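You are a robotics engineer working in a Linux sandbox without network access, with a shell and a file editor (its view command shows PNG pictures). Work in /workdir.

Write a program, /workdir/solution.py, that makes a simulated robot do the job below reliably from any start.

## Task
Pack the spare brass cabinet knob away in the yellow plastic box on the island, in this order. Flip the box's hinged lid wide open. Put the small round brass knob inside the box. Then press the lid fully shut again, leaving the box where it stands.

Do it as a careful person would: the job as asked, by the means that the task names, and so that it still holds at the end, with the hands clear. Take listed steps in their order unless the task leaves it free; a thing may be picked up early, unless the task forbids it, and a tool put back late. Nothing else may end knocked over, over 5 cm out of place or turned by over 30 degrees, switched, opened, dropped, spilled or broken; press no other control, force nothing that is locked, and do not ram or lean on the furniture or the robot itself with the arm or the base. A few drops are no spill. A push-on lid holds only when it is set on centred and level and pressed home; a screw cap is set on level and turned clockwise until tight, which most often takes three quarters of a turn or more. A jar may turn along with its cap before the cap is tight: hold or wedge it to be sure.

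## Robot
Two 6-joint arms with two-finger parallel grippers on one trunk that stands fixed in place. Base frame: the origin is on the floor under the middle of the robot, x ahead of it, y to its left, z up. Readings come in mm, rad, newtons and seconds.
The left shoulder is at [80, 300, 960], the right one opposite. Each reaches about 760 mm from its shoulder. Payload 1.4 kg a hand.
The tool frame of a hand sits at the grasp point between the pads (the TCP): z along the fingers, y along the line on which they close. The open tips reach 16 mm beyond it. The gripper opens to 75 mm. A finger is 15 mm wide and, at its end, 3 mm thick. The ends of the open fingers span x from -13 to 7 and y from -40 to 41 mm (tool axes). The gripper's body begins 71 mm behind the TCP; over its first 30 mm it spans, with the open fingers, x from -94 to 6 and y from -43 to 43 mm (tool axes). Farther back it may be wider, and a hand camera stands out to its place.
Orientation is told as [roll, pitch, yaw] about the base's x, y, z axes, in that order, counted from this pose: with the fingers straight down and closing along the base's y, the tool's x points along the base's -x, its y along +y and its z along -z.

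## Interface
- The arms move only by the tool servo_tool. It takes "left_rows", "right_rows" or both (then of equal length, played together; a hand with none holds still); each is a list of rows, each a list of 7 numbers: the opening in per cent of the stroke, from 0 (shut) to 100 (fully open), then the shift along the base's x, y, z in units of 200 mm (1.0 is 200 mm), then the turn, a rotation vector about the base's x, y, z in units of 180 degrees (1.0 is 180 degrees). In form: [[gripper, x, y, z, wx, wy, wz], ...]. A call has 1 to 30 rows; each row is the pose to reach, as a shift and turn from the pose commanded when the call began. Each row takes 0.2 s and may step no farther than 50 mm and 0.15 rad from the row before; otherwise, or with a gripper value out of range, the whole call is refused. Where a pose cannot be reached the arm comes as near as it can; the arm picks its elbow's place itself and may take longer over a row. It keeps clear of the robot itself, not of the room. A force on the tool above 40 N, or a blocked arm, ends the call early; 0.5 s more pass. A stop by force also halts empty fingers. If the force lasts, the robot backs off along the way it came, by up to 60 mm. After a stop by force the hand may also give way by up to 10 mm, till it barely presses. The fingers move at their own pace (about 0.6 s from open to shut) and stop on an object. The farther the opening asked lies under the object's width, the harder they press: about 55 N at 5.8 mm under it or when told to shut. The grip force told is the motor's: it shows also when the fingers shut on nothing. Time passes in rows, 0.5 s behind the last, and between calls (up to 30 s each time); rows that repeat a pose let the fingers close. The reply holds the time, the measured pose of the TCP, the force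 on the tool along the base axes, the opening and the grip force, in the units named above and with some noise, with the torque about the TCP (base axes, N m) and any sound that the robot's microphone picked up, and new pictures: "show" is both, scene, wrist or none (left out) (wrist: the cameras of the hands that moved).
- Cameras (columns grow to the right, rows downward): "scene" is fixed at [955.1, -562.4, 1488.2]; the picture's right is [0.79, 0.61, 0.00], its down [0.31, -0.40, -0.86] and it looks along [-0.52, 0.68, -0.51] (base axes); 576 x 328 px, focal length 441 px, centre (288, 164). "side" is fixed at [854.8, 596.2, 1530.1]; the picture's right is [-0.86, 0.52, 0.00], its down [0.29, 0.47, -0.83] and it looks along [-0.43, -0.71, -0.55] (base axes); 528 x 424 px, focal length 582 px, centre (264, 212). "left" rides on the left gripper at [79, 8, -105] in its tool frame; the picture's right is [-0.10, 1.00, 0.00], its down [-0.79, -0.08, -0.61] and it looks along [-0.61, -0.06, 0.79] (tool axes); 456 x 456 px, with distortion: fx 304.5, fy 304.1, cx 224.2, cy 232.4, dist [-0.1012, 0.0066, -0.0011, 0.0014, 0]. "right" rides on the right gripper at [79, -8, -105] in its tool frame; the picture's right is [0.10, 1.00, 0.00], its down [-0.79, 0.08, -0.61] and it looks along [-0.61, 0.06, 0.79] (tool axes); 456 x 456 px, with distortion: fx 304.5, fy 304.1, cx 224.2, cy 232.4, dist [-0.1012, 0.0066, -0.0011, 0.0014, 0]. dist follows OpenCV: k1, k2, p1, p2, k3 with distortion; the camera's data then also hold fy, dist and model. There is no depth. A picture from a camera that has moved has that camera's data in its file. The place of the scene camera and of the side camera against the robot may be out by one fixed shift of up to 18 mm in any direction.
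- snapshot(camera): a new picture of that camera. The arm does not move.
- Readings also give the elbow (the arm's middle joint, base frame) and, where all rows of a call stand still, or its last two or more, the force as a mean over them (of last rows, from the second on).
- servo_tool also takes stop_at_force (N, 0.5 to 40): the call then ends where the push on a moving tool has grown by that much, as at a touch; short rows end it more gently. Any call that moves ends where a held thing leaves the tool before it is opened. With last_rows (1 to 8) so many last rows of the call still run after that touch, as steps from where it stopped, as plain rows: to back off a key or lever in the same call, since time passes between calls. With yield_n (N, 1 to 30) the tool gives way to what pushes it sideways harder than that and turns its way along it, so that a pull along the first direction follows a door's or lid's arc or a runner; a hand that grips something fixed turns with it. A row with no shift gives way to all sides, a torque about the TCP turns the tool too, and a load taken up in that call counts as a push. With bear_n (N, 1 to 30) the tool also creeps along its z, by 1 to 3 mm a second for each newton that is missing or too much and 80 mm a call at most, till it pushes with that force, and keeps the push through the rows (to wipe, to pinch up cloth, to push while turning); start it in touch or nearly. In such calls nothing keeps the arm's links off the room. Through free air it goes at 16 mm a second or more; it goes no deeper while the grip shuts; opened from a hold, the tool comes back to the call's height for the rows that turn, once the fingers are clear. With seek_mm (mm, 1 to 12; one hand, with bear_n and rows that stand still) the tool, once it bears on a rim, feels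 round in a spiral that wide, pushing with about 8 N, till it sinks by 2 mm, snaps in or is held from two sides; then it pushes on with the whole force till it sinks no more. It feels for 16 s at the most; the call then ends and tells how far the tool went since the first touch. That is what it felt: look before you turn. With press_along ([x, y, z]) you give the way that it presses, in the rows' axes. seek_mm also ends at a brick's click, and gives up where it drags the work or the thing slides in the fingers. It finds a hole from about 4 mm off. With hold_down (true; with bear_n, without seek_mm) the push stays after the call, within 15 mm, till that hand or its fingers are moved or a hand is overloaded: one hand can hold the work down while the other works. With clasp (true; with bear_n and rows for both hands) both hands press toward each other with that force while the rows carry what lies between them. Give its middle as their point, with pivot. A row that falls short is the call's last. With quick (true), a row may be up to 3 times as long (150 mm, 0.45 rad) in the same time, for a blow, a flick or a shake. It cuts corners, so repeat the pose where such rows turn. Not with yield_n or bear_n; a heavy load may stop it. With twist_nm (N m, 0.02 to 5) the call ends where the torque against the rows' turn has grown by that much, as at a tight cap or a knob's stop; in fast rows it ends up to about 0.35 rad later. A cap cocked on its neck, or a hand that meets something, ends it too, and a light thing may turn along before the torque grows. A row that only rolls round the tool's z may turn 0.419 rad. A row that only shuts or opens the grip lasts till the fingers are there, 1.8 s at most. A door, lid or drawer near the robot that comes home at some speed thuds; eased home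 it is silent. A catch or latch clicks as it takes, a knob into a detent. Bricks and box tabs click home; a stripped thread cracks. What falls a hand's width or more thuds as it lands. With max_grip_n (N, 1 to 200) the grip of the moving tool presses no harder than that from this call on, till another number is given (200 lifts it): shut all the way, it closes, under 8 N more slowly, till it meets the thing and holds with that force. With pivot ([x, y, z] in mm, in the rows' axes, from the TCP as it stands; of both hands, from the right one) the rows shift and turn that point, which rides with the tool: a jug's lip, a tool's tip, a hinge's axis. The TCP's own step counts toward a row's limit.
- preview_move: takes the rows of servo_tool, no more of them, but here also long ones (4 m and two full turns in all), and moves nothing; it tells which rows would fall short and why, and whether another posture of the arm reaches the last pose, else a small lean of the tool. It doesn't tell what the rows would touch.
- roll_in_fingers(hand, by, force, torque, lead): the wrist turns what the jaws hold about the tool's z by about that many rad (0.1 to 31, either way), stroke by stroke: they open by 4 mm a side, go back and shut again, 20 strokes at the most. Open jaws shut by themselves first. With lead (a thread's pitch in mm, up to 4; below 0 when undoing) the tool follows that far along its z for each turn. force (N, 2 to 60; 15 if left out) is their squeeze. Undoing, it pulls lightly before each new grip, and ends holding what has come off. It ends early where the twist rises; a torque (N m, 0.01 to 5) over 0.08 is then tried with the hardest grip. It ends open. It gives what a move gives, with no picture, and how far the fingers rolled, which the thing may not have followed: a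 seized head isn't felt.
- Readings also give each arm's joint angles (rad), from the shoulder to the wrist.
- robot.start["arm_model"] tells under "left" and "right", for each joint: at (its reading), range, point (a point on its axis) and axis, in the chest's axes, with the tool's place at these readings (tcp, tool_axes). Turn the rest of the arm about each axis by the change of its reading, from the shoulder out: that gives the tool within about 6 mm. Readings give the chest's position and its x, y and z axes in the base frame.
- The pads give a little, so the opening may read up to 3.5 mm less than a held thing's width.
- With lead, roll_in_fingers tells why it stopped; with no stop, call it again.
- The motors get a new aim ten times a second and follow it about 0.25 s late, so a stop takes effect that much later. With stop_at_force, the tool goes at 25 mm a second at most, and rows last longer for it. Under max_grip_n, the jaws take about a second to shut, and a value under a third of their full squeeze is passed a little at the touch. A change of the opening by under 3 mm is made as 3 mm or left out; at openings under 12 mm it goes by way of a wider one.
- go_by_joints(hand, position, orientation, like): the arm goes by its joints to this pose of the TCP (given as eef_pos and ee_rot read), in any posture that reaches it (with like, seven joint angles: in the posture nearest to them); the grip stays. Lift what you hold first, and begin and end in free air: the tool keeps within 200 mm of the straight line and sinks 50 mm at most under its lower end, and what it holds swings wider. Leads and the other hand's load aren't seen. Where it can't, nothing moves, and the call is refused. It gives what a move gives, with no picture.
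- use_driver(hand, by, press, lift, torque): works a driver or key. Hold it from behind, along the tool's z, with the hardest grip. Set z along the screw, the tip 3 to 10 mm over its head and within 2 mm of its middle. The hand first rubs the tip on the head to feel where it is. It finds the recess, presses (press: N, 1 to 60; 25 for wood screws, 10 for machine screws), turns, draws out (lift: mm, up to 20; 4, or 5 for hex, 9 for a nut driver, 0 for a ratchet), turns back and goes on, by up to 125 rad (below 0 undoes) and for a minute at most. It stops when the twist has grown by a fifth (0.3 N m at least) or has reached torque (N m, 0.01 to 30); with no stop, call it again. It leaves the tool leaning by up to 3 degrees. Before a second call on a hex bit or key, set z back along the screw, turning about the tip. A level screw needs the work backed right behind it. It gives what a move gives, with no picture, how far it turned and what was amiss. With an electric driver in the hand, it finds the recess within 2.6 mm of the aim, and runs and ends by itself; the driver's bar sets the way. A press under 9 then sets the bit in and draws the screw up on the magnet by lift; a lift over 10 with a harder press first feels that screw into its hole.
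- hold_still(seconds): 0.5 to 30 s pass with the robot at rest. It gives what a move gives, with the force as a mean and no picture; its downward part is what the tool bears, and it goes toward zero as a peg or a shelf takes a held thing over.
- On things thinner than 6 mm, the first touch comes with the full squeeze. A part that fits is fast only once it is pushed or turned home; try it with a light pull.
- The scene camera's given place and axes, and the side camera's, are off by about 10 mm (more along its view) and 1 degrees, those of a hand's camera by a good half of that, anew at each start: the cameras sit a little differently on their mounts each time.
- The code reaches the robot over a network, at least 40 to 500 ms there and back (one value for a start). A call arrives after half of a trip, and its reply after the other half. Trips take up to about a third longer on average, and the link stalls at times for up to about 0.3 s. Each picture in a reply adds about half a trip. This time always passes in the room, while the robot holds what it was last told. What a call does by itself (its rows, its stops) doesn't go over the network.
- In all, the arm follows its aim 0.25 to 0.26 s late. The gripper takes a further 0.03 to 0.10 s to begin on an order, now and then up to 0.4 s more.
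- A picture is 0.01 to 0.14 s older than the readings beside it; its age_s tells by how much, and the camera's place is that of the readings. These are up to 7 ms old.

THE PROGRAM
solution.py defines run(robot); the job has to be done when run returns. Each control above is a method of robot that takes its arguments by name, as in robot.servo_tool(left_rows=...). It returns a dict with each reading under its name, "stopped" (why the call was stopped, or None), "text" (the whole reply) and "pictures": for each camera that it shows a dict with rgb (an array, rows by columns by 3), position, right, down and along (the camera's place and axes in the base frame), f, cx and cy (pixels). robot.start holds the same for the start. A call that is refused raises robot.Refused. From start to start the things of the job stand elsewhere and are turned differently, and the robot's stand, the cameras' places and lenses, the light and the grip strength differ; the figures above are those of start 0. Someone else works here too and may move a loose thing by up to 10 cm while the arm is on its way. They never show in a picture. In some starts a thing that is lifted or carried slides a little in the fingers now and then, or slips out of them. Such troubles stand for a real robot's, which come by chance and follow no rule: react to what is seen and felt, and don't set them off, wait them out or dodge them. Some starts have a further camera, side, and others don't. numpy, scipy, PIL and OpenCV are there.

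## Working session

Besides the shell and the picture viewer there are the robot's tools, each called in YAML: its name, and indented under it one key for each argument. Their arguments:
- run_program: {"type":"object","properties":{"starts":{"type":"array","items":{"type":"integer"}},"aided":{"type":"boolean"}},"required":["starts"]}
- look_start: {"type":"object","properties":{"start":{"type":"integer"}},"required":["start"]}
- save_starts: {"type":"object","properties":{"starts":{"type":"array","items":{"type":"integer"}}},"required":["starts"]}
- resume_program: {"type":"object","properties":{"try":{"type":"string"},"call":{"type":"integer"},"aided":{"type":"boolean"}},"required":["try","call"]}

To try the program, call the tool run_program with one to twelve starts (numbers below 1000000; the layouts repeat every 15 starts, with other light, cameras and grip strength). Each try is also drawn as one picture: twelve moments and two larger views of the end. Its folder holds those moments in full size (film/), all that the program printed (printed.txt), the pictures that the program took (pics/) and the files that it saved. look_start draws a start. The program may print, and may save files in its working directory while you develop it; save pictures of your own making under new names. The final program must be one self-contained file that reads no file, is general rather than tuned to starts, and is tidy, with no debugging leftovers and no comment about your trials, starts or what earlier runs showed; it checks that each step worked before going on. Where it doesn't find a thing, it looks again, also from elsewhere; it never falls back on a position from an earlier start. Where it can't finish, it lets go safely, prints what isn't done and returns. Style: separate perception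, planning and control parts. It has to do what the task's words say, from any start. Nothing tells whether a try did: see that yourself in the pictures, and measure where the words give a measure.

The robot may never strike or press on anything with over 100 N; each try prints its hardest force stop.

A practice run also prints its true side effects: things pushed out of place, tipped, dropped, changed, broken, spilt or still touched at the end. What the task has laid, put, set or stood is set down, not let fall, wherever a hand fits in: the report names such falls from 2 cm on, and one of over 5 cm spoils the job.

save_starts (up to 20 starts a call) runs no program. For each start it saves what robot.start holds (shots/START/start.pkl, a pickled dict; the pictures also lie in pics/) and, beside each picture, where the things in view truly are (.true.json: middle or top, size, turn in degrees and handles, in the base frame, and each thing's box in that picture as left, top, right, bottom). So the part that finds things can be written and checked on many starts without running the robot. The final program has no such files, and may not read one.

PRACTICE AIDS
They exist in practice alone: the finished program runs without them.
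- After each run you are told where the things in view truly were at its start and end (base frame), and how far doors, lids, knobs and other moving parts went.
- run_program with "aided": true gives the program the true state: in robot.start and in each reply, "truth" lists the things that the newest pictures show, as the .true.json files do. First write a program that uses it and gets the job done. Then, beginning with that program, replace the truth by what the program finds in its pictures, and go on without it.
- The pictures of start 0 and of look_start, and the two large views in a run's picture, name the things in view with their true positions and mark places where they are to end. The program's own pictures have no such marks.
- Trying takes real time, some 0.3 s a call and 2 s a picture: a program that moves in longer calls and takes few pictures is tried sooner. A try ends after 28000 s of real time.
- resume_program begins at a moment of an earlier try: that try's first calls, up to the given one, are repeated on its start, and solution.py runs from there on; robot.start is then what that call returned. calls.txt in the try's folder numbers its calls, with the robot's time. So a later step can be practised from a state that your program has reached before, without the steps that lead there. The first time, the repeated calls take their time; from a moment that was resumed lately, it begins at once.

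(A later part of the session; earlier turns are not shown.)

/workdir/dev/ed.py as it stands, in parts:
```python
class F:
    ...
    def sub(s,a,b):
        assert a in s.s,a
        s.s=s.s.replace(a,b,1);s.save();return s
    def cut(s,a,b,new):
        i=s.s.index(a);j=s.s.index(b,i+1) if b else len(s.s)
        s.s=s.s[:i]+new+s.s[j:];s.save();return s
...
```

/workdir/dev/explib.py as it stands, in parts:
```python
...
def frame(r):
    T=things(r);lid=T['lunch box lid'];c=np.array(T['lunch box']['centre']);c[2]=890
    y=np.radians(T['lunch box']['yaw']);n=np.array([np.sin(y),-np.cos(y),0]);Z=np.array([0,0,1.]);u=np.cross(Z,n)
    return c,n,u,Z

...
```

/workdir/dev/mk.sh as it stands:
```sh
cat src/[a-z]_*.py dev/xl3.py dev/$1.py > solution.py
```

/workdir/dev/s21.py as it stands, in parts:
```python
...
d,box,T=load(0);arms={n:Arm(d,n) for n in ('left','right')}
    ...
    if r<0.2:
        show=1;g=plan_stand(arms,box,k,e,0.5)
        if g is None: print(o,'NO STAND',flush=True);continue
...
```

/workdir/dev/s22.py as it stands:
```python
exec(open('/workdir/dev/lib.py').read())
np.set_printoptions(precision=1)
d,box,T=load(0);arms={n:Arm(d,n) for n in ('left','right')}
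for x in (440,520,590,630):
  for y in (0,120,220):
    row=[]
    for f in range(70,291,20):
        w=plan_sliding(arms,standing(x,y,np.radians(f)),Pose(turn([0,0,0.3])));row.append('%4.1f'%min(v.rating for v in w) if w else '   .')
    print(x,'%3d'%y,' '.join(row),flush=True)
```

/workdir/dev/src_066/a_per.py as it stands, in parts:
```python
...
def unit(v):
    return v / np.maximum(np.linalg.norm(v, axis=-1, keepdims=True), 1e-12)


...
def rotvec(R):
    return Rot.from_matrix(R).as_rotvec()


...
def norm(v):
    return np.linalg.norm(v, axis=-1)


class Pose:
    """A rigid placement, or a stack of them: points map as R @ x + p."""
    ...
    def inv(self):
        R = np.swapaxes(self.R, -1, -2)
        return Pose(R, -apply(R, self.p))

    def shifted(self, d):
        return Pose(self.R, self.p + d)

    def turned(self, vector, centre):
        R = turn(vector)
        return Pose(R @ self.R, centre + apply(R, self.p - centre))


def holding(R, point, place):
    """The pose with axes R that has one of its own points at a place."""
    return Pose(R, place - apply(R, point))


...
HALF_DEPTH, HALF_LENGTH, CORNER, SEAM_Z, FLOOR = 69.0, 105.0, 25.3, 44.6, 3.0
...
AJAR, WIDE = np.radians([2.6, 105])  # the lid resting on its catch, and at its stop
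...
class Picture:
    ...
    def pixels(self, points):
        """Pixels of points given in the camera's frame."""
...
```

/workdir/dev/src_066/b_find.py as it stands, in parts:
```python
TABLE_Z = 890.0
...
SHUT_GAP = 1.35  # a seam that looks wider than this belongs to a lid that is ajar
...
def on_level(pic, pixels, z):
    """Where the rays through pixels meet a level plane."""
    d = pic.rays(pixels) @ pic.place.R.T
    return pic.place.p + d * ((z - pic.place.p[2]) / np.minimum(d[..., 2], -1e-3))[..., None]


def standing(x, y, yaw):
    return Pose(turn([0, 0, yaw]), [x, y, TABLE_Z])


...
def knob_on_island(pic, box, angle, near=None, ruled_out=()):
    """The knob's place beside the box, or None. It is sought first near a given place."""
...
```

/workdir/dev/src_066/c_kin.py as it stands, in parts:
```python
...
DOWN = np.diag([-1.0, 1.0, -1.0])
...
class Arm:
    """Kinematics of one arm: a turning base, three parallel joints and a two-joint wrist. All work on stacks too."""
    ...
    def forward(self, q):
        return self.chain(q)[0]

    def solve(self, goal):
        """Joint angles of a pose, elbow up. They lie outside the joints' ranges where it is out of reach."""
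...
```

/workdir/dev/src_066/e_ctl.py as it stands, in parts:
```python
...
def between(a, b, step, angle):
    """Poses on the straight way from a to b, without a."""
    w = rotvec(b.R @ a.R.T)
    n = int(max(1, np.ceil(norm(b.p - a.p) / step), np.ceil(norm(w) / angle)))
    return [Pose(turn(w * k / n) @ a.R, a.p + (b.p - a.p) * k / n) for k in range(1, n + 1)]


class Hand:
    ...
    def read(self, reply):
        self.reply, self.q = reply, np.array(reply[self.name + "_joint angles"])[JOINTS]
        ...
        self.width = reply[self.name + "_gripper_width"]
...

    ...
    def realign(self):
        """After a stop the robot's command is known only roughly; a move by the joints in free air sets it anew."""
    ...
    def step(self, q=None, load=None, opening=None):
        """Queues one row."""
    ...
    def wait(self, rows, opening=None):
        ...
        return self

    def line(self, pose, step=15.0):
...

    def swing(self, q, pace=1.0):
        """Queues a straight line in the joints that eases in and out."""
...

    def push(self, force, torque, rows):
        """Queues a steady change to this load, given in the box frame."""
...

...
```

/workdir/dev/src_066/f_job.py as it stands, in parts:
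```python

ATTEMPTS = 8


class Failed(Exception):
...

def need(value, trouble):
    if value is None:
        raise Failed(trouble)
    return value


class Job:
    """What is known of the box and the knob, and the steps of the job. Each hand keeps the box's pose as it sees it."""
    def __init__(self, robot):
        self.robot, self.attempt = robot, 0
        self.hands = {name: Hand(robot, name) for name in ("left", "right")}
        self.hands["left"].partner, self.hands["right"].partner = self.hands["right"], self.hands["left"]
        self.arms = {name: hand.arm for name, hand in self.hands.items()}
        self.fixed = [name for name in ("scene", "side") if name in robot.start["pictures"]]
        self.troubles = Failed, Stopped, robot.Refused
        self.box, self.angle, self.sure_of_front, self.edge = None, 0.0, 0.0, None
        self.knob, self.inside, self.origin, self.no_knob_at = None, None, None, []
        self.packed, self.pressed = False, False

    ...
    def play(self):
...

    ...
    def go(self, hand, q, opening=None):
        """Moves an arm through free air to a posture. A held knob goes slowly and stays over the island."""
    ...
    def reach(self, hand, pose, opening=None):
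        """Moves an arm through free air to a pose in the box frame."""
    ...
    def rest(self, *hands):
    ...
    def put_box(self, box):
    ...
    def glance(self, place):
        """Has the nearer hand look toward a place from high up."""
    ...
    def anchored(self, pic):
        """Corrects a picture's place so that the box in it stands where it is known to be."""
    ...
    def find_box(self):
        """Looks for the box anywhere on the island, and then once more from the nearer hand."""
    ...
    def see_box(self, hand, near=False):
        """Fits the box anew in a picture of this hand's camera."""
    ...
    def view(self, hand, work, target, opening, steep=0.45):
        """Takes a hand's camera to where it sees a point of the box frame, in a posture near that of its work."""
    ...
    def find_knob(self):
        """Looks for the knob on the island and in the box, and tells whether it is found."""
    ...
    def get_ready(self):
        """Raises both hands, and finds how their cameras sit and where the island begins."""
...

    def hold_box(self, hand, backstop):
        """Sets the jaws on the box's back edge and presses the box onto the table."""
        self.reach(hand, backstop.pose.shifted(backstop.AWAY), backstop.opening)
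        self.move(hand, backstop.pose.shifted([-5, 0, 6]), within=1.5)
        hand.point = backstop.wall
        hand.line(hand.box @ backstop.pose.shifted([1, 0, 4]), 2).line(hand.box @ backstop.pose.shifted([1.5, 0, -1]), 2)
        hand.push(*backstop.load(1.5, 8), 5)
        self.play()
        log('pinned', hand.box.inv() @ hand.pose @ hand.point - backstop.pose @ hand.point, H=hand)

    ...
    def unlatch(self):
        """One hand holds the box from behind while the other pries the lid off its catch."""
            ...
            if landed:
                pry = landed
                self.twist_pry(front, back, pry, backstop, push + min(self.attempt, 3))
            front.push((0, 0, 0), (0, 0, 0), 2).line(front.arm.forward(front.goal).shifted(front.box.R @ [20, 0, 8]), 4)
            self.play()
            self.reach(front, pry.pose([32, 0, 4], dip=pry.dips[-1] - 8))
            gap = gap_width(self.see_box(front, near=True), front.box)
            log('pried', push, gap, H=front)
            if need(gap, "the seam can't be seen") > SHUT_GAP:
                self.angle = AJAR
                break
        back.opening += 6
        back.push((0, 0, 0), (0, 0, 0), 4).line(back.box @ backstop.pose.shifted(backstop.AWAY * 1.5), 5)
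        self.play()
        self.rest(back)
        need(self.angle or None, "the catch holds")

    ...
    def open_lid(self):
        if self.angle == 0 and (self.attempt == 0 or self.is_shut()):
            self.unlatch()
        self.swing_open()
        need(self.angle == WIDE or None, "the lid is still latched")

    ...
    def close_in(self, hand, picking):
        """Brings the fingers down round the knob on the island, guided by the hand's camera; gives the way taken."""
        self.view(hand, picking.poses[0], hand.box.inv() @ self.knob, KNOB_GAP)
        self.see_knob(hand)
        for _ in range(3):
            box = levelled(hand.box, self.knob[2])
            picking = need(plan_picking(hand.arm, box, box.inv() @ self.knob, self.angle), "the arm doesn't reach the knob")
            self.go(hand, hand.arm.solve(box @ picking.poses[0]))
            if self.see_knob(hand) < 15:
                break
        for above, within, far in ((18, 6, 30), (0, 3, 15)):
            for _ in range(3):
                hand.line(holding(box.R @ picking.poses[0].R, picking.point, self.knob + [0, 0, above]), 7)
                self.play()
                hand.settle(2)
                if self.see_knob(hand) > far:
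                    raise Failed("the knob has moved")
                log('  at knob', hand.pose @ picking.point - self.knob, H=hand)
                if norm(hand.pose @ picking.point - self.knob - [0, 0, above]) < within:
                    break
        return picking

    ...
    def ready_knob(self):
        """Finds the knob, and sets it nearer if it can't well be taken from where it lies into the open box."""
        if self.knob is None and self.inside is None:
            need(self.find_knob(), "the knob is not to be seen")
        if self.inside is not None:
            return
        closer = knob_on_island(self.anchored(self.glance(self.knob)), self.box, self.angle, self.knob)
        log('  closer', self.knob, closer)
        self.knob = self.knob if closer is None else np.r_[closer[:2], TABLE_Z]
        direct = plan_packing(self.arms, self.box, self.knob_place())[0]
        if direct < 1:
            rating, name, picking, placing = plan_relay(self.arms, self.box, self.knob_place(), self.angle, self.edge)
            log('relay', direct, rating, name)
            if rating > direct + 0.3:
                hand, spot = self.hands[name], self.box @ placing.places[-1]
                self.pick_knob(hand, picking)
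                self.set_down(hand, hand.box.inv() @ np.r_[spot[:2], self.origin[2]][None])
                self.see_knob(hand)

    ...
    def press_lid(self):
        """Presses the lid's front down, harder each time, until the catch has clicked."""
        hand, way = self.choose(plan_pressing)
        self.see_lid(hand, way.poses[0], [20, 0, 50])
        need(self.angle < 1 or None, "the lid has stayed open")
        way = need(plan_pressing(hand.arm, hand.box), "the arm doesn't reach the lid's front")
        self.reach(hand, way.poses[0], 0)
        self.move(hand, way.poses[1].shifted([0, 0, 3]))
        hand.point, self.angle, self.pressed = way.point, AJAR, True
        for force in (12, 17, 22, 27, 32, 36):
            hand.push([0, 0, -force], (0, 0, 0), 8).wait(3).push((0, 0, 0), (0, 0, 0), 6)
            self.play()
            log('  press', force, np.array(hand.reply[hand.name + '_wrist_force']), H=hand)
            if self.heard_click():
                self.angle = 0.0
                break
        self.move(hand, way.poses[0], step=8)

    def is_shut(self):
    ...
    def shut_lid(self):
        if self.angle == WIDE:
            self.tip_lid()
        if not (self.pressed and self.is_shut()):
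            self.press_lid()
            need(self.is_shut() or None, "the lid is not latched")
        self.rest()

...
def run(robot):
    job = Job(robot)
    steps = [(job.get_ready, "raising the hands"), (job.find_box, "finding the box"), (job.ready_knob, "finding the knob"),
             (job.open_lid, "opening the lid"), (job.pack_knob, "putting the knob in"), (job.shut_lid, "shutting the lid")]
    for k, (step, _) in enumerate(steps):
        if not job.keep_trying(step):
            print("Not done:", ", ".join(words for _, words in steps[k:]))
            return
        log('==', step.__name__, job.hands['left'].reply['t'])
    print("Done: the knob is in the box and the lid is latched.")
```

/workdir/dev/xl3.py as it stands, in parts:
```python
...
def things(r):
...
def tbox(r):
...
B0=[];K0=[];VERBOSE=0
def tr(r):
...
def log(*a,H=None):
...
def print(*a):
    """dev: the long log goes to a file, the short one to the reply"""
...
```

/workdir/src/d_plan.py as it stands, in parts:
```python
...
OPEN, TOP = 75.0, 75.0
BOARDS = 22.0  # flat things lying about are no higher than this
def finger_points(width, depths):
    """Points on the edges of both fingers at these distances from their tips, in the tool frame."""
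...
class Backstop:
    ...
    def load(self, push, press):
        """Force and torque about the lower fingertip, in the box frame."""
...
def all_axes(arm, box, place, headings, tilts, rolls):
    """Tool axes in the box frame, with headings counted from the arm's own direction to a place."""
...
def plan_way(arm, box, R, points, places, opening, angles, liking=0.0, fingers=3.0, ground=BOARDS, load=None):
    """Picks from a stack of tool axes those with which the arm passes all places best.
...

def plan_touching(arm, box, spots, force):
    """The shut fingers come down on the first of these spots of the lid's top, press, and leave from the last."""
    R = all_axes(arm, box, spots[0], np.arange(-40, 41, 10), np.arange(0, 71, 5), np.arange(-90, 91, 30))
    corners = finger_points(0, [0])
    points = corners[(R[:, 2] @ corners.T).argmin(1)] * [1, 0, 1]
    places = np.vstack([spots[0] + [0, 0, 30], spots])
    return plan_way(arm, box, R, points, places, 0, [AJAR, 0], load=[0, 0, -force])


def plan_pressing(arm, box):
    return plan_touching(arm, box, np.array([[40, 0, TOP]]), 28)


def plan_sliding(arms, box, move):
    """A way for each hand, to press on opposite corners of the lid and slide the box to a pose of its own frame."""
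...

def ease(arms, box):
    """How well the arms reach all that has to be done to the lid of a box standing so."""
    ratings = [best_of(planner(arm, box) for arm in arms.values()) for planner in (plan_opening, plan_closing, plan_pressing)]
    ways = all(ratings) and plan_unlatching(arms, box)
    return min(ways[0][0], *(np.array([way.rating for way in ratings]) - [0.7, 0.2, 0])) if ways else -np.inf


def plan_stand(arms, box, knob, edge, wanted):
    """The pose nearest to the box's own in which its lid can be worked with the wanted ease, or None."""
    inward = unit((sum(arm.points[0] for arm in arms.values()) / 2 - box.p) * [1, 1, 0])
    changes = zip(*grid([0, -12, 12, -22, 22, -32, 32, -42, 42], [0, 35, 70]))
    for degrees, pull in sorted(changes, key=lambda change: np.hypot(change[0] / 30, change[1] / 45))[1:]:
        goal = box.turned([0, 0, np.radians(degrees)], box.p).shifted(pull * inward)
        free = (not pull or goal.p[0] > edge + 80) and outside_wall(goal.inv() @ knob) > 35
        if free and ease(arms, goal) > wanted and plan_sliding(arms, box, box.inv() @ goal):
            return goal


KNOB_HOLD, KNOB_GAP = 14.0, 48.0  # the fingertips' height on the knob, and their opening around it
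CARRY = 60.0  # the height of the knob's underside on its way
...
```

```bash
cd /workdir && python3 - <<'EOF'
exec(open('dev/ed.py').read())
f=F('f_job.py')
f.sub("self.box, self.angle, self.sure_of_front, self.edge = None, 0.0, 0.0, None","self.box, self.home, self.angle, self.sure_of_front, self.edge = None, None, 0.0, 0.0, None")
f.sub('''    def hold_box(self, hand, backstop):
        """Sets the jaws on the box's back edge and presses the box onto the table."""
''','''    def slide_box(self, goal):
        """Presses lightly on the shut lid with both hands, slides the box to a pose and looks where it has got to."""
        move, self.home = self.box.inv() @ goal, self.home or self.box
        pairs = list(zip(self.hands.values(), need(plan_sliding(self.arms, self.box, move), "the arms don't reach onto the lid")))
        self.rest()
        for hand, way in pairs:
            self.view(hand, way.poses[0], [0, 0, 50], OPEN)
            self.see_box(hand)
            self.reach(hand, way.poses[0], 0)
            self.move(hand, way.poses[1].shifted([0, 0, 4]), within=2)
        for hand, way in pairs:
            hand.point = way.point
            hand.step(hand.arm.solve(hand.box @ way.poses[1])).push([0, 0, -SLIDE_N], (0, 0, 0), 4)
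            for part in between(Pose(), move, 4, 0.045):
                hand.step(hand.arm.solve(hand.box @ holding(way.poses[1].R, way.point, part @ way.places[1])))
            hand.wait(2).push((0, 0, 0), (0, 0, 0), 8).line(hand.box @ way.poses[2].shifted([0, 0, 30]), 6)
        self.play()
        log('slid', move.p, np.degrees(rotvec(move.R)[2]), H=hand)
        self.put_box(goal)
        self.find_box()

    def ready_box(self):
        """Turns the box a little, or draws it nearer, if the arms can't work its lid where it stands."""
        now = ease(self.arms, self.box)
        log('  ease', now)
        if now < (0.2 if self.attempt < 2 else 0.5):
            need(self.knob is not None or self.find_knob(), "the knob is not to be seen")
            goal = plan_stand(self.arms, self.box, self.knob, self.edge)
            if goal or now < -1:
                self.slide_box(need(goal, "the arms don't reach the lid"))
                need(ease(self.arms, self.box) > 0.2, "the box hasn't come within reach")

    def restore_box(self):
        """Slides the box back to where it stood, if the work has shifted it."""
        def in_place():
            move = self.home.inv() @ self.box
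            log('  off', move.p, np.degrees(rotvec(move.R)[2]))
            return norm(move.p) < 18 and norm(rotvec(move.R)) < np.radians(7)

        if not self.attempt:
            self.find_box()
        if not in_place():
            self.slide_box(between(self.box, self.home, 90, 0.75)[0])
            need(in_place(), "the box is not back in its place")
        self.rest()

    def hold_box(self, hand, backstop):
        """Sets the jaws on the box's back edge and presses the box onto the table."""
        self.home = self.home or self.box
''')
f.sub('''def need(value, trouble):
    if value is None:
''','''def need(value, trouble):
    """Hands on a step's result, or fails if there is none."""
    if value is None or (np.isscalar(value) and not value):
''')
f.sub('need(self.angle or None, "the catch holds")','need(self.angle > 0, "the catch holds")')
f.sub('need(self.angle == WIDE or None,','need(self.angle == WIDE,')
f.sub('need(self.angle < 1 or None,','need(self.angle < 1,')
f.sub('need(self.is_shut() or None,','need(self.is_shut(),')
f.sub('''            if need(gap, "the seam can't be seen") > SHUT_GAP:
''','''            need(gap is not None, "the seam can't be seen")
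            if gap > SHUT_GAP:
''')
f.sub('''        if self.angle == 0 and (self.attempt == 0 or self.is_shut()):
            self.unlatch()
''','''        if self.attempt and self.angle == 0:
            self.ready_box()
        if self.is_shut() if self.attempt else self.angle == 0:
            self.unlatch()
''')
f.sub('''        closer = knob_on_island(self.anchored(self.glance(self.knob)), self.box, self.angle, self.knob)
        log('  closer', self.knob, closer)
        self.knob = self.knob if closer is None else np.r_[closer[:2], TABLE_Z]
''','''        pic = self.anchored(self.glance(self.knob))
        closer = knob_on_island(pic, self.box, self.angle, self.knob)
        if closer is not None:
            self.knob = on_level(pic, pic.pixels(pic.place.inv() @ closer), TABLE_Z)
        log('  closer', self.knob, closer)
''')
f.sub('''    steps = [(job.get_ready, "raising the hands"), (job.find_box, "finding the box"), (job.ready_knob, "finding the knob"),
             (job.open_lid, "opening the lid"), (job.pack_knob, "putting the knob in"), (job.shut_lid, "shutting the lid")]
''','''    steps = [(job.get_ready, "raising the hands"), (job.find_box, "finding the box"), (job.ready_box, "reaching the box"),
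             (job.ready_knob, "finding the knob"), (job.open_lid, "opening the lid"), (job.pack_knob, "putting the knob in"),
             (job.shut_lid, "shutting the lid"), (job.restore_box, "checking the box's place")]
''')
f.sub("ATTEMPTS = 8\n","ATTEMPTS = 8\nSLIDE_N = 7\n")
f=F('d_plan.py')
f.sub("def plan_stand(arms, box, knob, edge, wanted):","def plan_stand(arms, box, knob, edge):")
f.sub("can be worked with the wanted ease, or None","can be worked with ease, or None")
f.sub("ease(arms, goal) > wanted","ease(arms, goal) > 0.5")
EOF
cat > dev/x2.py <<'EOF'
def run(robot):
    global SLIDE_N
    job=Job(robot);job.get_ready();job.find_box()
    h=job.hands['left']
    for SLIDE_N,(dx,dy,deg) in ((7,(0,0,22)),(7,(-35,0,-32)),(10,(35,0,32)),(5,(0,0,-22))):
        t0=tbox(h.reply) if 'lunch box' in things(h.reply) else None
        job.slide_box(job.box.turned([0,0,np.radians(deg)],job.box.p).shifted([dx,dy,0]))
        t1=tbox(h.reply);log('RESULT',SLIDE_N,(dx,dy,deg),t1.p-t0.p,np.degrees(rotvec(t1.R@t0.R.T)[2]),h.reply['t'])
EOF
sed -i 's/plan_stand(arms,box,k,e,0.5)/plan_stand(arms,box,k,e)/' dev/s21.py; sh dev/mk.sh x2
```

```text
(no output)
```

run_program:
  starts: [1,13,4]
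  aided: true

```text
start 1: the program ran to its end; ended at 191 s after 80 calls; force stops 0; side effects: none; picture: runs/067_start1/film.png
truly, at the start (base frame, mm): lunch box lid middle [487.0, 127.0, 957.0], turned to -0.0 degrees (shut 0.0, open 105.0); brass cabinet knob middle [563.0, -275.0, 903.0], turned 121.0 degrees; lunch box middle [489.0, 128.0, 911.0], turned -68.0 degrees; shelf edge with loose banding middle [710.0, 350.0, 899.0], turned 90.0 degrees; undrilled drawer front middle [740.0, -320.0, 899.0], turned 88.0 degrees
truly, at the end (base frame, mm): lunch box lid middle [494.0, 128.0, 957.0], turned to -0.0 degrees (shut 0.0, open 105.0); brass cabinet knob middle [563.0, -275.0, 903.0], turned 121.0 degrees; lunch box middle [496.0, 129.0, 912.0], turned -62.0 degrees; undrilled drawer front middle [740.0, -320.0, 899.0], turned 88.0 degrees
truly, parts that move: lunch box lid turns from 0 (shut) to 105 (open) degrees: -0 at the start, -0 to -0 on the way, -0 at the end
slid [0. 0. 0.] 22.0  |box 0,5,1 11d lid -0.0
RESULT 7 (0, 0, 22) [0. 5. 0.] 11.0 66.5
slid [ 29.8 -18.4   0. ] -32.0  |box 1,5,1 11d lid -0.0
RESULT 7 (-35, 0, -32) [1. 0. 0.] 0.0 108.3
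slid [-29.7  18.5   0. ] 32.0  |box -1,3,0 11d lid -0.0
RESULT 10 (35, 0, 32) [-2. -2.  0.] 0.0 151.2
slid [0. 0. 0.] -22.0  |box 7,1,1 6d lid -0.0
RESULT 5 (0, 0, -22) [ 8. -2.  0.] -5.0 190.4

start 13: the program ran to its end; ended at 188 s after 85 calls; force stops 0; side effects: none; picture: runs/067_start13/film.png
truly, at the start (base frame, mm): lunch box lid middle [589.0, 83.0, 957.0], turned to -0.0 degrees (shut 0.0, open 105.0); brass cabinet knob middle [652.0, -89.0, 903.0], turned -84.0 degrees; lunch box middle [591.0, 82.0, 911.0], turned -117.0 degrees; shelf edge with loose banding middle [810.0, 350.0, 899.0], turned 90.0 degrees; undrilled drawer front middle [840.0, -320.0, 899.0], turned 88.0 degrees
truly, at the end (base frame, mm): lunch box lid middle [589.0, 83.0, 957.0], turned to -0.0 degrees (shut 0.0, open 105.0); brass cabinet knob middle [652.0, -89.0, 903.0], turned -84.0 degrees; lunch box middle [592.0, 82.0, 912.0], turned -117.0 degrees
truly, parts that move: lunch box lid turns from 0 (shut) to 105 (open) degrees: -0 at the start, -0 to -0 on the way, -0 at the end
slid [0. 0. 0.] 22.0  |box 0,0,1 0d lid -0.0
RESULT 7 (0, 0, 22) [0. 0. 0.] 0.0 50.8
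slid [30.7 16.7  0. ] -32.0  |box 1,0,1 0d lid -0.0
RESULT 7 (-35, 0, -32) [1. 0. 0.] 0.0 95.9
slid [-30.6 -17.    0. ] 32.0  |box 1,0,1 0d lid -0.0
RESULT 10 (35, 0, 32) [0. 0. 0.] 0.0 142.7
slid [0. 0. 0.] -22.0  |box 1,0,1 0d lid -0.0
RESULT 5 (0, 0, -22) [0. 0. 0.] 0.0 188.1

start 4: the program crashed; ended at 68 s after 31 calls; force stops 0; side effects: none; picture: runs/067_start4/film.png
truly, at the start (base frame, mm): lunch box lid middle [440.0, -27.0, 957.0], turned to -0.0 degrees (shut 0.0, open 105.0); brass cabinet knob middle [570.0, -206.0, 903.0], turned 2.0 degrees; lunch box middle [440.0, -30.0, 911.0], turned 170.0 degrees; shelf edge with loose banding middle [710.0, 350.0, 899.0], turned 90.0 degrees; undrilled drawer front middle [740.0, -320.0, 899.0], turned 88.0 degrees
truly, at the end (base frame, mm): lunch box lid middle [442.0, -29.0, 957.0], turned to -0.0 degrees (shut 0.0, open 105.0); brass cabinet knob middle [570.0, -206.0, 903.0], turned 2.0 degrees; lunch box middle [442.0, -32.0, 912.0], turned 176.0 degrees; patched filler panel middle [740.0, 30.0, 899.0], turned 92.0 degrees; undrilled drawer front middle [740.0, -320.0, 899.0], turned 88.0 degrees; cabinet bar pull middle [880.0, 50.0, 896.0], turned 90.0 degrees
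truly, parts that move: lunch box lid turns from 0 (shut) to 105 (open) degrees: -0 at the start, -0 to -0 on the way, -0 at the end
slid [0. 0. 0.] 22.0  |box 2,-2,1 6d lid -0.0
RESULT 7 (0, 0, 22) [ 2. -2.  0.] 6.0 47.4
SHORT 67.0 12 ['right'] right m can: row 11 (row 11: the arm would meet the other arm; short by 4.0 mm and 0.017 rad)
SHORT 67.8 1 ['right'] right m can: row 1 (row 1: the arm would meet the other arm; short by 9.0 mm and 0.017 rad)
Traceback (most recent call last):
  File "solution.py", line 1955, in run
    job.slide_box(job.box.turned([0,0,np.radians(deg)],job.box.p).shifted([dx,dy,0]))
    ~~~~~~~~~~~~~^^^^^^^^^^^^^^^^^^^^^^^^^^^^^^^^^^^^^^^^^^^^^^^^^^^^^^^^^^^^^^^^^^^^
  File "solution.py", line 1541, in slide_box
    self.reach(hand, way.poses[0], 0)
    ~~~~~~~~~~^^^^^^^^^^^^^^^^^^^^^^^
  File "solution.py", line 1324, in reach
    self.go(hand, hand.arm.solve(hand.box @ pose), opening)
    ~~~~~~~^^^^^^^^^^^^^^^^^^^^^^^^^^^^^^^^^^^^^^^^^^^^^^^^
  File "solution.py", line 1317, in go
    self.play()
    ~~~~~~~~~^^
  File "solution.py", line 1304, in play
    play(list(self.hands.values()))
    ~~~~^^^^^^^^^^^^^^^^^^^^^^^^^^^
  File "solution.py", line 1262, in play
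    raise Stopped(reply["stopped"] or short[0])
<run_path>.Stopped: out of reach, approached as far as the arm can: row 1 (row 1: the arm would meet the other arm; short by 9.0 mm
```

```bash
cd /workdir && python3 - <<'EOF'
exec(open('dev/ed.py').read())
f=F('d_plan.py')
old=open('dev/src_066/d_plan.py').read()
pressing=old[old.index('def plan_pressing(arm, box):'):old.index('KNOB_HOLD, KNOB_GAP =')]
f.cut('def plan_touching(','def ease(arms, box):',pressing+'''def plan_nudging(arm, box, move, touch, out):
    """The shut fingers come against a wall whose normal is out, go along with a move of the box, and leave it."""
    corners = finger_points(0, [0])
    near = touch + out * np.array([[30], [14], [0]]) + [[0, 0, 55], [0, 0, 0], [0, 0, 0]]
    R = all_axes(arm, box, touch, np.arange(-90, 91, 10), np.arange(30, 86, 5), np.arange(-180, 180, 30))
    square = np.minimum(-R[:, :, 2] @ out, -R[:, :, 2] @ move.R @ out)
    R, square = R[square > 0.1], square[square > 0.1]
    return plan_way(arm, box, R, corners[(out @ R @ corners.T).argmin(1)], np.vstack([near, move @ near[::-1]]),
                    0, [0, 0, 0], np.minimum(square, 0.6), fingers=-3, ground=BOARDS + 6)


def plan_sliding(arms, box, move):
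    """A way for each hand, to take the box between them and slide it to a pose of its own frame."""
    pairs = []
    for across, half, along in ((0, HALF_DEPTH, 60), (0, HALF_DEPTH, -60), (1, HALF_LENGTH, 30), (1, HALF_LENGTH, -30)):
        left, middle = np.eye(3)[across] * np.copysign(1, box.R[1, across]), np.eye(3)[1 - across] * along + [0, 0, 36]
        pairs.append([plan_nudging(arm, box, move, middle + arm.side * (half - 1) * left, arm.side * left) for arm in arms.values()])
    return max(filter(all, pairs), key=lambda ways: min(way.rating for way in ways), default=None)


''')
f.sub('''        if free and ease(arms, goal) > 0.5 and plan_sliding(arms, box, box.inv() @ goal):
''','''        if free and plan_sliding(arms, box, box.inv() @ goal) and plan_sliding(arms, goal, goal.inv() @ box) and ease(arms, goal) > 0.5:
''')
f=F('f_job.py')
f.cut('    def slide_box(self, goal):','    def ready_box(self):','''    def slide_box(self, goal):
        """Takes the shut box lightly between both hands, slides it to a pose and looks where it has got to."""
        move, self.home = self.box.inv() @ goal, self.home or self.box
        pairs = list(zip(self.hands.values(), need(plan_sliding(self.arms, self.box, move), "the arms don't reach round the box")))
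        self.rest()
        for hand, way in pairs:
            self.view(hand, way.poses[0], [0, 0, 40], OPEN)
            self.see_box(hand)
            self.reach(hand, way.poses[0], 0)
            self.move(hand, way.poses[1], step=10, within=2)
        for hand, way in pairs:
            hand.point, squeeze = way.point, SLIDE_N * unit(way.places[2] - way.places[1])
            hand.line(hand.box @ way.poses[2], 4).push(squeeze, (0, 0, 0), 4)
            for part in between(Pose(), move, 4, 0.04):
                pose = hand.box @ holding(way.poses[2].R, way.point, part @ way.places[2])
                hand.step(hand.arm.solve(pose), np.r_[hand.box.R @ part.R @ squeeze, 0, 0, 0])
            hand.wait(2).push((0, 0, 0), (0, 0, 0), 4).line(hand.box @ way.poses[4], 4).line(hand.box @ way.poses[5], 12)
        self.play()
        log('slid', move.p, np.degrees(rotvec(move.R)[2]), [(round(float(w.rating), 1), w.places[2]) for _, w in pairs], H=hand)
        self.put_box(goal)
        self.find_box()

''')
f.sub("SLIDE_N = 7","SLIDE_N = 5")
EOF
python3 dev/s22.py; sed -i 's/((7,(0,0,22)),(7,(-35,0,-32)),(10,(35,0,32)),(5,(0,0,-22)))/((5,(0,0,22)),(5,(-35,0,-32)),(7,(35,0,32)),(3,(0,0,-22)))/' dev/x2.py; sh dev/mk.sh x2
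```

```text
440   0  2.7  2.7  2.7  2.3  2.7  2.7  2.7  2.4  2.6  2.7  2.7  2.7
440 120  2.7  2.7  2.7  2.3  2.5  2.7  2.7  2.4  2.4  2.7  2.7  2.7
440 220  2.5  2.7  2.7  2.2  2.3  2.6  2.7  2.2  2.1  2.5  2.7  2.7
520   0  2.7  2.7  2.5  2.0  2.4  2.7  2.6  2.0  2.4  2.7  2.7  2.5
520 120  2.6  2.7  2.5  2.0  2.3  2.7  2.6  2.0  2.2  2.6  2.7  2.5
520 220  2.5  2.7  2.4    .  2.1  2.6  2.4  1.8  2.0  2.5  2.7  2.4
590   0  2.6  2.7  2.2    .  2.1  2.6  2.3    .  2.0  2.6  2.7  2.2
590 120  2.5  2.6  2.2    .  2.0  2.5  2.2  1.4  2.0  2.5  2.6  2.2
590 220  2.3  2.5  2.0    .  1.8  2.4  2.1    .  1.6  2.3  2.5  2.0
630   0  2.4  2.6  2.0    .  1.9  2.5  2.1    .  1.8  2.4  2.6  2.0
630 120  2.3  2.5  2.0    .  1.7  2.4  2.0    .  1.6  2.3  2.5  2.0
630 220  2.2  2.3  1.1    .  1.3  2.2  1.6    .    .  2.2  2.3  1.1
```

run_program:
  starts: [1,13,4]
  aided: true

```text
start 1: the program ran to its end; ended at 210 s after 91 calls; force stops 0; side effects: none; picture: runs/068_start1/film.png
truly, at the start (base frame, mm): lunch box lid middle [487.0, 127.0, 957.0], turned to -0.0 degrees (shut 0.0, open 105.0); brass cabinet knob middle [563.0, -275.0, 903.0], turned 121.0 degrees; lunch box middle [489.0, 128.0, 911.0], turned -68.0 degrees; shelf edge with loose banding middle [710.0, 350.0, 899.0], turned 90.0 degrees; undrilled drawer front middle [740.0, -320.0, 899.0], turned 88.0 degrees
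truly, at the end (base frame, mm): lunch box lid middle [480.0, 125.0, 957.0], turned to -0.0 degrees (shut 0.0, open 105.0); brass cabinet knob middle [563.0, -275.0, 903.0], turned 121.0 degrees; lunch box middle [483.0, 126.0, 912.0], turned -71.0 degrees; undrilled drawer front middle [740.0, -320.0, 899.0], turned 88.0 degrees
truly, parts that move: lunch box lid turns from 0 (shut) to 105 (open) degrees: -0 at the start, -0 to -0 on the way, -0 at the end
slid [0. 0. 0.] 22.0 [(2.7, array([  30., -104.,   36.])), (2.2, array([ 30., 104.,  36.]))]  |box 1,3,1 19d lid -0.0
RESULT 5 (0, 0, 22) [1. 3. 0.] 19.0 80.4
slid [ 26.8 -22.6   0. ] -32.0 [(2.7, array([  30., -104.,   36.])), (2.3, array([ 30., 104.,  36.]))]  |box -37,1,1 -12d lid -0.0
RESULT 5 (-35, 0, -32) [-38.  -2.   0.] -31.0 125.4
slid [-34.5   5.7   0. ] 32.0 [(2.7, array([  30., -104.,   36.])), (2.4, array([ 30., 104.,  36.]))]  |box -5,-6,1 15d lid -0.0
RESULT 7 (35, 0, 32) [32. -7.  0.] 27.0 171.3
slid [0. 0. 0.] -22.0 [(2.7, array([  30., -104.,   36.])), (2.4, array([ 30., 104.,  36.]))]  |box -6,-2,1 -3d lid -0.0
RESULT 3 (0, 0, -22) [-1.  4.  0.] -18.0 209.4

start 13: the program ran to its end; ended at 177 s after 80 calls; force stops 0; side effects: none; picture: runs/068_start13/film.png
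truly, at the start (base frame, mm): lunch box lid middle [589.0, 83.0, 957.0], turned to -0.0 degrees (shut 0.0, open 105.0); brass cabinet knob middle [652.0, -89.0, 903.0], turned -84.0 degrees; lunch box middle [591.0, 82.0, 911.0], turned -117.0 degrees; shelf edge with loose banding middle [810.0, 350.0, 899.0], turned 90.0 degrees; undrilled drawer front middle [840.0, -320.0, 899.0], turned 88.0 degrees
truly, at the end (base frame, mm): lunch box lid middle [598.0, 87.0, 957.0], turned to -0.0 degrees (shut 0.0, open 105.0); brass cabinet knob middle [652.0, -89.0, 903.0], turned -84.0 degrees; lunch box middle [601.0, 86.0, 912.0], turned -103.0 degrees
truly, parts that move: lunch box lid turns from 0 (shut) to 105 (open) degrees: -0 at the start, -0 to -0 on the way, -0 at the end
slid [0. 0. 0.] 22.0 [(2.1, array([  30., -104.,   36.])), (2.7, array([ 30., 104.,  36.]))]  |box -3,1,1 21d lid -0.0
RESULT 5 (0, 0, 22) [-3.  1.  0.] 21.0 53.5
slid [34.7  4.5  0. ] -32.0 [(2.1, array([  30., -104.,   36.])), (2.7, array([ 30., 104.,  36.]))]  |box -25,2,1 -1d lid -0.0
RESULT 5 (-35, 0, -32) [-22.   1.   0.] -22.0 94.3
slid [-30.3 -17.5   0. ] 32.0 [(2.2, array([  30., -104.,   36.])), (2.7, array([ 30., 104.,  36.]))]  |box 6,4,1 30d lid -0.0
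RESULT 7 (35, 0, 32) [31.  2.  0.] 31.0 139.6
slid [0. 0. 0.] -22.0 [(2.4, array([  30., -104.,   36.])), (2.7, array([ 30., 104.,  36.]))]  |box 10,4,1 14d lid -0.0
RESULT 3 (0, 0, -22) [4. 0. 0.] -16.0 177.2

start 4: the program ran to its end; ended at 168 s after 82 calls; force stops 0; side effects: none; picture: runs/068_start4/film.png
truly, at the start (base frame, mm): lunch box lid middle [440.0, -27.0, 957.0], turned to -0.0 degrees (shut 0.0, open 105.0); brass cabinet knob middle [570.0, -206.0, 903.0], turned 2.0 degrees; lunch box middle [440.0, -30.0, 911.0], turned 170.0 degrees; shelf edge with loose banding middle [710.0, 350.0, 899.0], turned 90.0 degrees; undrilled drawer front middle [740.0, -320.0, 899.0], turned 88.0 degrees
truly, at the end (base frame, mm): lunch box lid middle [454.0, -27.0, 957.0], turned to -0.0 degrees (shut 0.0, open 105.0); brass cabinet knob middle [570.0, -206.0, 903.0], turned 2.0 degrees; lunch box middle [454.0, -30.0, 912.0], turned 168.0 degrees; shelf edge with loose banding middle [710.0, 350.0, 899.0], turned 90.0 degrees
truly, parts that move: lunch box lid turns from 0 (shut) to 105 (open) degrees: -0 at the start, -0 to -0 on the way, -0 at the end
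slid [0. 0. 0.] 22.0 [(2.7, array([68., 60., 36.])), (2.7, array([-68.,  60.,  36.]))]  |box 1,-8,1 11d lid -0.0
RESULT 5 (0, 0, 22) [ 1. -8.  0.] 11.0 47.5
slid [ 0.6 35.   0. ] -32.0 [(2.7, array([68., 60., 36.])), (2.7, array([-68.,  60.,  36.]))]  |box -24,0,1 -9d lid -0.0
RESULT 5 (-35, 0, -32) [-25.   8.   0.] -20.0 87.9
slid [ 11.7 -33.    0. ] 32.0 [(2.7, array([68., 60., 36.])), (2.7, array([-68.,  60.,  36.]))]  |box 11,-13,1 9d lid -0.0
RESULT 7 (35, 0, 32) [ 35. -13.   0.] 18.0 128.9
slid [0. 0. 0.] -22.0 [(2.7, array([68., 60., 36.])), (2.7, array([-68.,  60.,  36.]))]  |box 14,0,1 -2d lid -0.0
RESULT 3 (0, 0, -22) [ 3. 13.  0.] -11.0 168.2
```

```bash
cd /workdir && python3 - <<'EOF'
exec(open('dev/ed.py').read())
f=F('d_plan.py')
f.sub("((0, HALF_DEPTH, 60), (0, HALF_DEPTH, -60), (1, HALF_LENGTH, 30), (1, HALF_LENGTH, -30))","((0, HALF_DEPTH, 52), (0, HALF_DEPTH, -52), (1, HALF_LENGTH, 30), (1, HALF_LENGTH, -30))")
f=F('f_job.py')
f.sub('''            hand.wait(2).push((0, 0, 0), (0, 0, 0), 4).line(hand.box @ way.poses[4], 4).line(hand.box @ way.poses[5], 12)
        self.play()
''','''        for _ in range(3):
            self.play()
            tips = np.array([hand.pose @ way.point for hand, way in pairs]) * [1, 1, 0]
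            lags = np.array([hand.box @ way.places[3] for hand, way in pairs]) * [1, 1, 0] - tips
            across = unit(tips[0] - tips[1])
            log('   lags', *(lags - np.outer([0.5, -0.5], across) * ((lags[0] - lags[1]) @ across)), H=hand)
            for hand, lag in zip(self.hands.values(), lags - np.outer([0.5, -0.5], across) * ((lags[0] - lags[1]) @ across)):
                hand.line(hand.arm.forward(hand.goal).shifted(np.clip(0.8 * lag, -12, 12)), 3)
        self.play()
        for hand, way in pairs:
            hand.swing(hand.arm.solve(hand.box @ way.poses[3])).push((0, 0, 0), (0, 0, 0), 4)
            hand.line(hand.box @ way.poses[4], 4).line(hand.box @ way.poses[5], 12)
        self.play()
''')
EOF
cat > dev/s23.py <<'EOF'
exec(open('/workdir/dev/lib.py').read())
np.set_printoptions(precision=1)
d,box,T=load(0);arms={n:Arm(d,n) for n in ('left','right')}
for x,y in eval(sys.argv[1]):
    row=[]
    for f in (145,155,165,175,185,195):
        box=standing(x,y,np.radians(f))
        if ease(arms,box)>0.2: row.append('   ok   ');continue
        g=plan_stand(arms,box,np.array([600,-300,890.]),x-150)
        row.append('%3.0fd %2.0f '%(np.degrees(rotvec(g.R@box.R.T)[2]),norm(g.p-box.p)) if g else '  NONE  ')
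    print(x,'%3d'%y,'|'.join(row),flush=True)
EOF
export OMP_NUM_THREADS=1; (python3 dev/s23.py "[(560,0),(560,120),(560,210),(595,0)]" > dev/cov1.txt &) ; timeout 570 python3 dev/s23.py "[(595,120),(595,200),(625,60),(625,160)]"; cat dev/cov1.txt
```

```text
595 120    ok   |-12d  0 |-22d  0 |-32d  0 | 22d  0 | 12d  0 
595 200   NONE  |-12d 35 |-22d 35 |-32d 35 | 32d  0 | 22d  0 
625  60    ok   |  0d 35 |-12d 35 |-22d 35 | 22d 35 | 12d 35 
625 160  12d 70 |  0d 70 |-22d 35 |-32d 35 | 32d 35 | 22d 35 
560   0    ok   |   ok   |   ok   |-22d  0 | 22d  0 |   ok   
560 120    ok   |   ok   |-12d  0 |-22d  0 | 22d  0 | 12d  0 
560 210    ok   |-12d  0 |-22d  0 |-32d  0 | 32d  0 | 22d  0 
595   0    ok   |   ok   |-12d  0 |-22d  0 | 22d  0 | 12d  0 
```

```bash
cd /workdir && cat > dev/x3.py <<'EOF'
LAY=[(601,80,127),(489,128,202),(510,90,92),(493,145,83),(440,-30,80),(536,8,238),(515,65,107),(622,88,141),(454,-8,291),(531,29,217),(520,82,205),(516,-68,75),(519,-75,279),(591,82,153),(499,220,239)]
TARGET={1:(500,140,180),13:(595,110,178),10:(520,60,186),7:(615,100,165),14:(495,215,280),12:(535,-60,292),3:(505,160,68),5:(560,60,268)}
real_run=run
class Proxy:
    def __init__(s,r,start): s.r=r;s.start=start
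    def __getattr__(s,k): return getattr(s.r,k)
def run(robot):
    job=Job(robot);job.get_ready();job.find_box();h=job.hands['left']
    b=tbox(robot.start);i=int(np.argmin([np.hypot(b.p[0]-x,b.p[1]-y)+abs((np.degrees(np.arctan2(b.R[1,0],b.R[0,0]))-f+180)%360-180) for x,y,f in LAY]))
    x,y,f=TARGET[i];goal=standing(x,y,np.radians(f))
    for _ in range(5):
        d=job.box.inv()@goal
        if norm(d.p)<15 and norm(rotvec(d.R))<0.08: break
        job.slide_box(between(job.box,goal,90,0.75)[0])
    for hand in job.hands.values():
        job.rest(hand.partner);job.go(hand,hand.arm.solve(Pose(DOWN,[398,300*hand.arm.side,1000])),OPEN)
    job.rest()
    for hand in job.hands.values(): hand.opening=OPEN;hand.wait(4)
    job.play()
    for hand in job.hands.values(): hand.realign()
    r=robot.snapshot(camera='scene');r2=robot.hold_still(seconds=0.5)
    b=tbox(r);B0.clear();print('LAYOUT',i,b.p[:2],round(np.degrees(np.arctan2(b.R[1,0],b.R[0,0]))%360),r2['t'])
    start=dict(robot.start);start.update({k:v for k,v in r2.items() if k!='pictures'})
    for hand in job.hands.values():
        start[hand.name+'_eef_pos']=hand.command.p.tolist();start[hand.name+'_ee_rot']=Rot.from_matrix(hand.command.R@DOWN).as_euler('xyz').tolist()
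    real_run(Proxy(robot,start))
    r=robot.snapshot(camera='scene');print('END',tr(r))
EOF
sh dev/mk.sh x3
```

```text
(no output)
```

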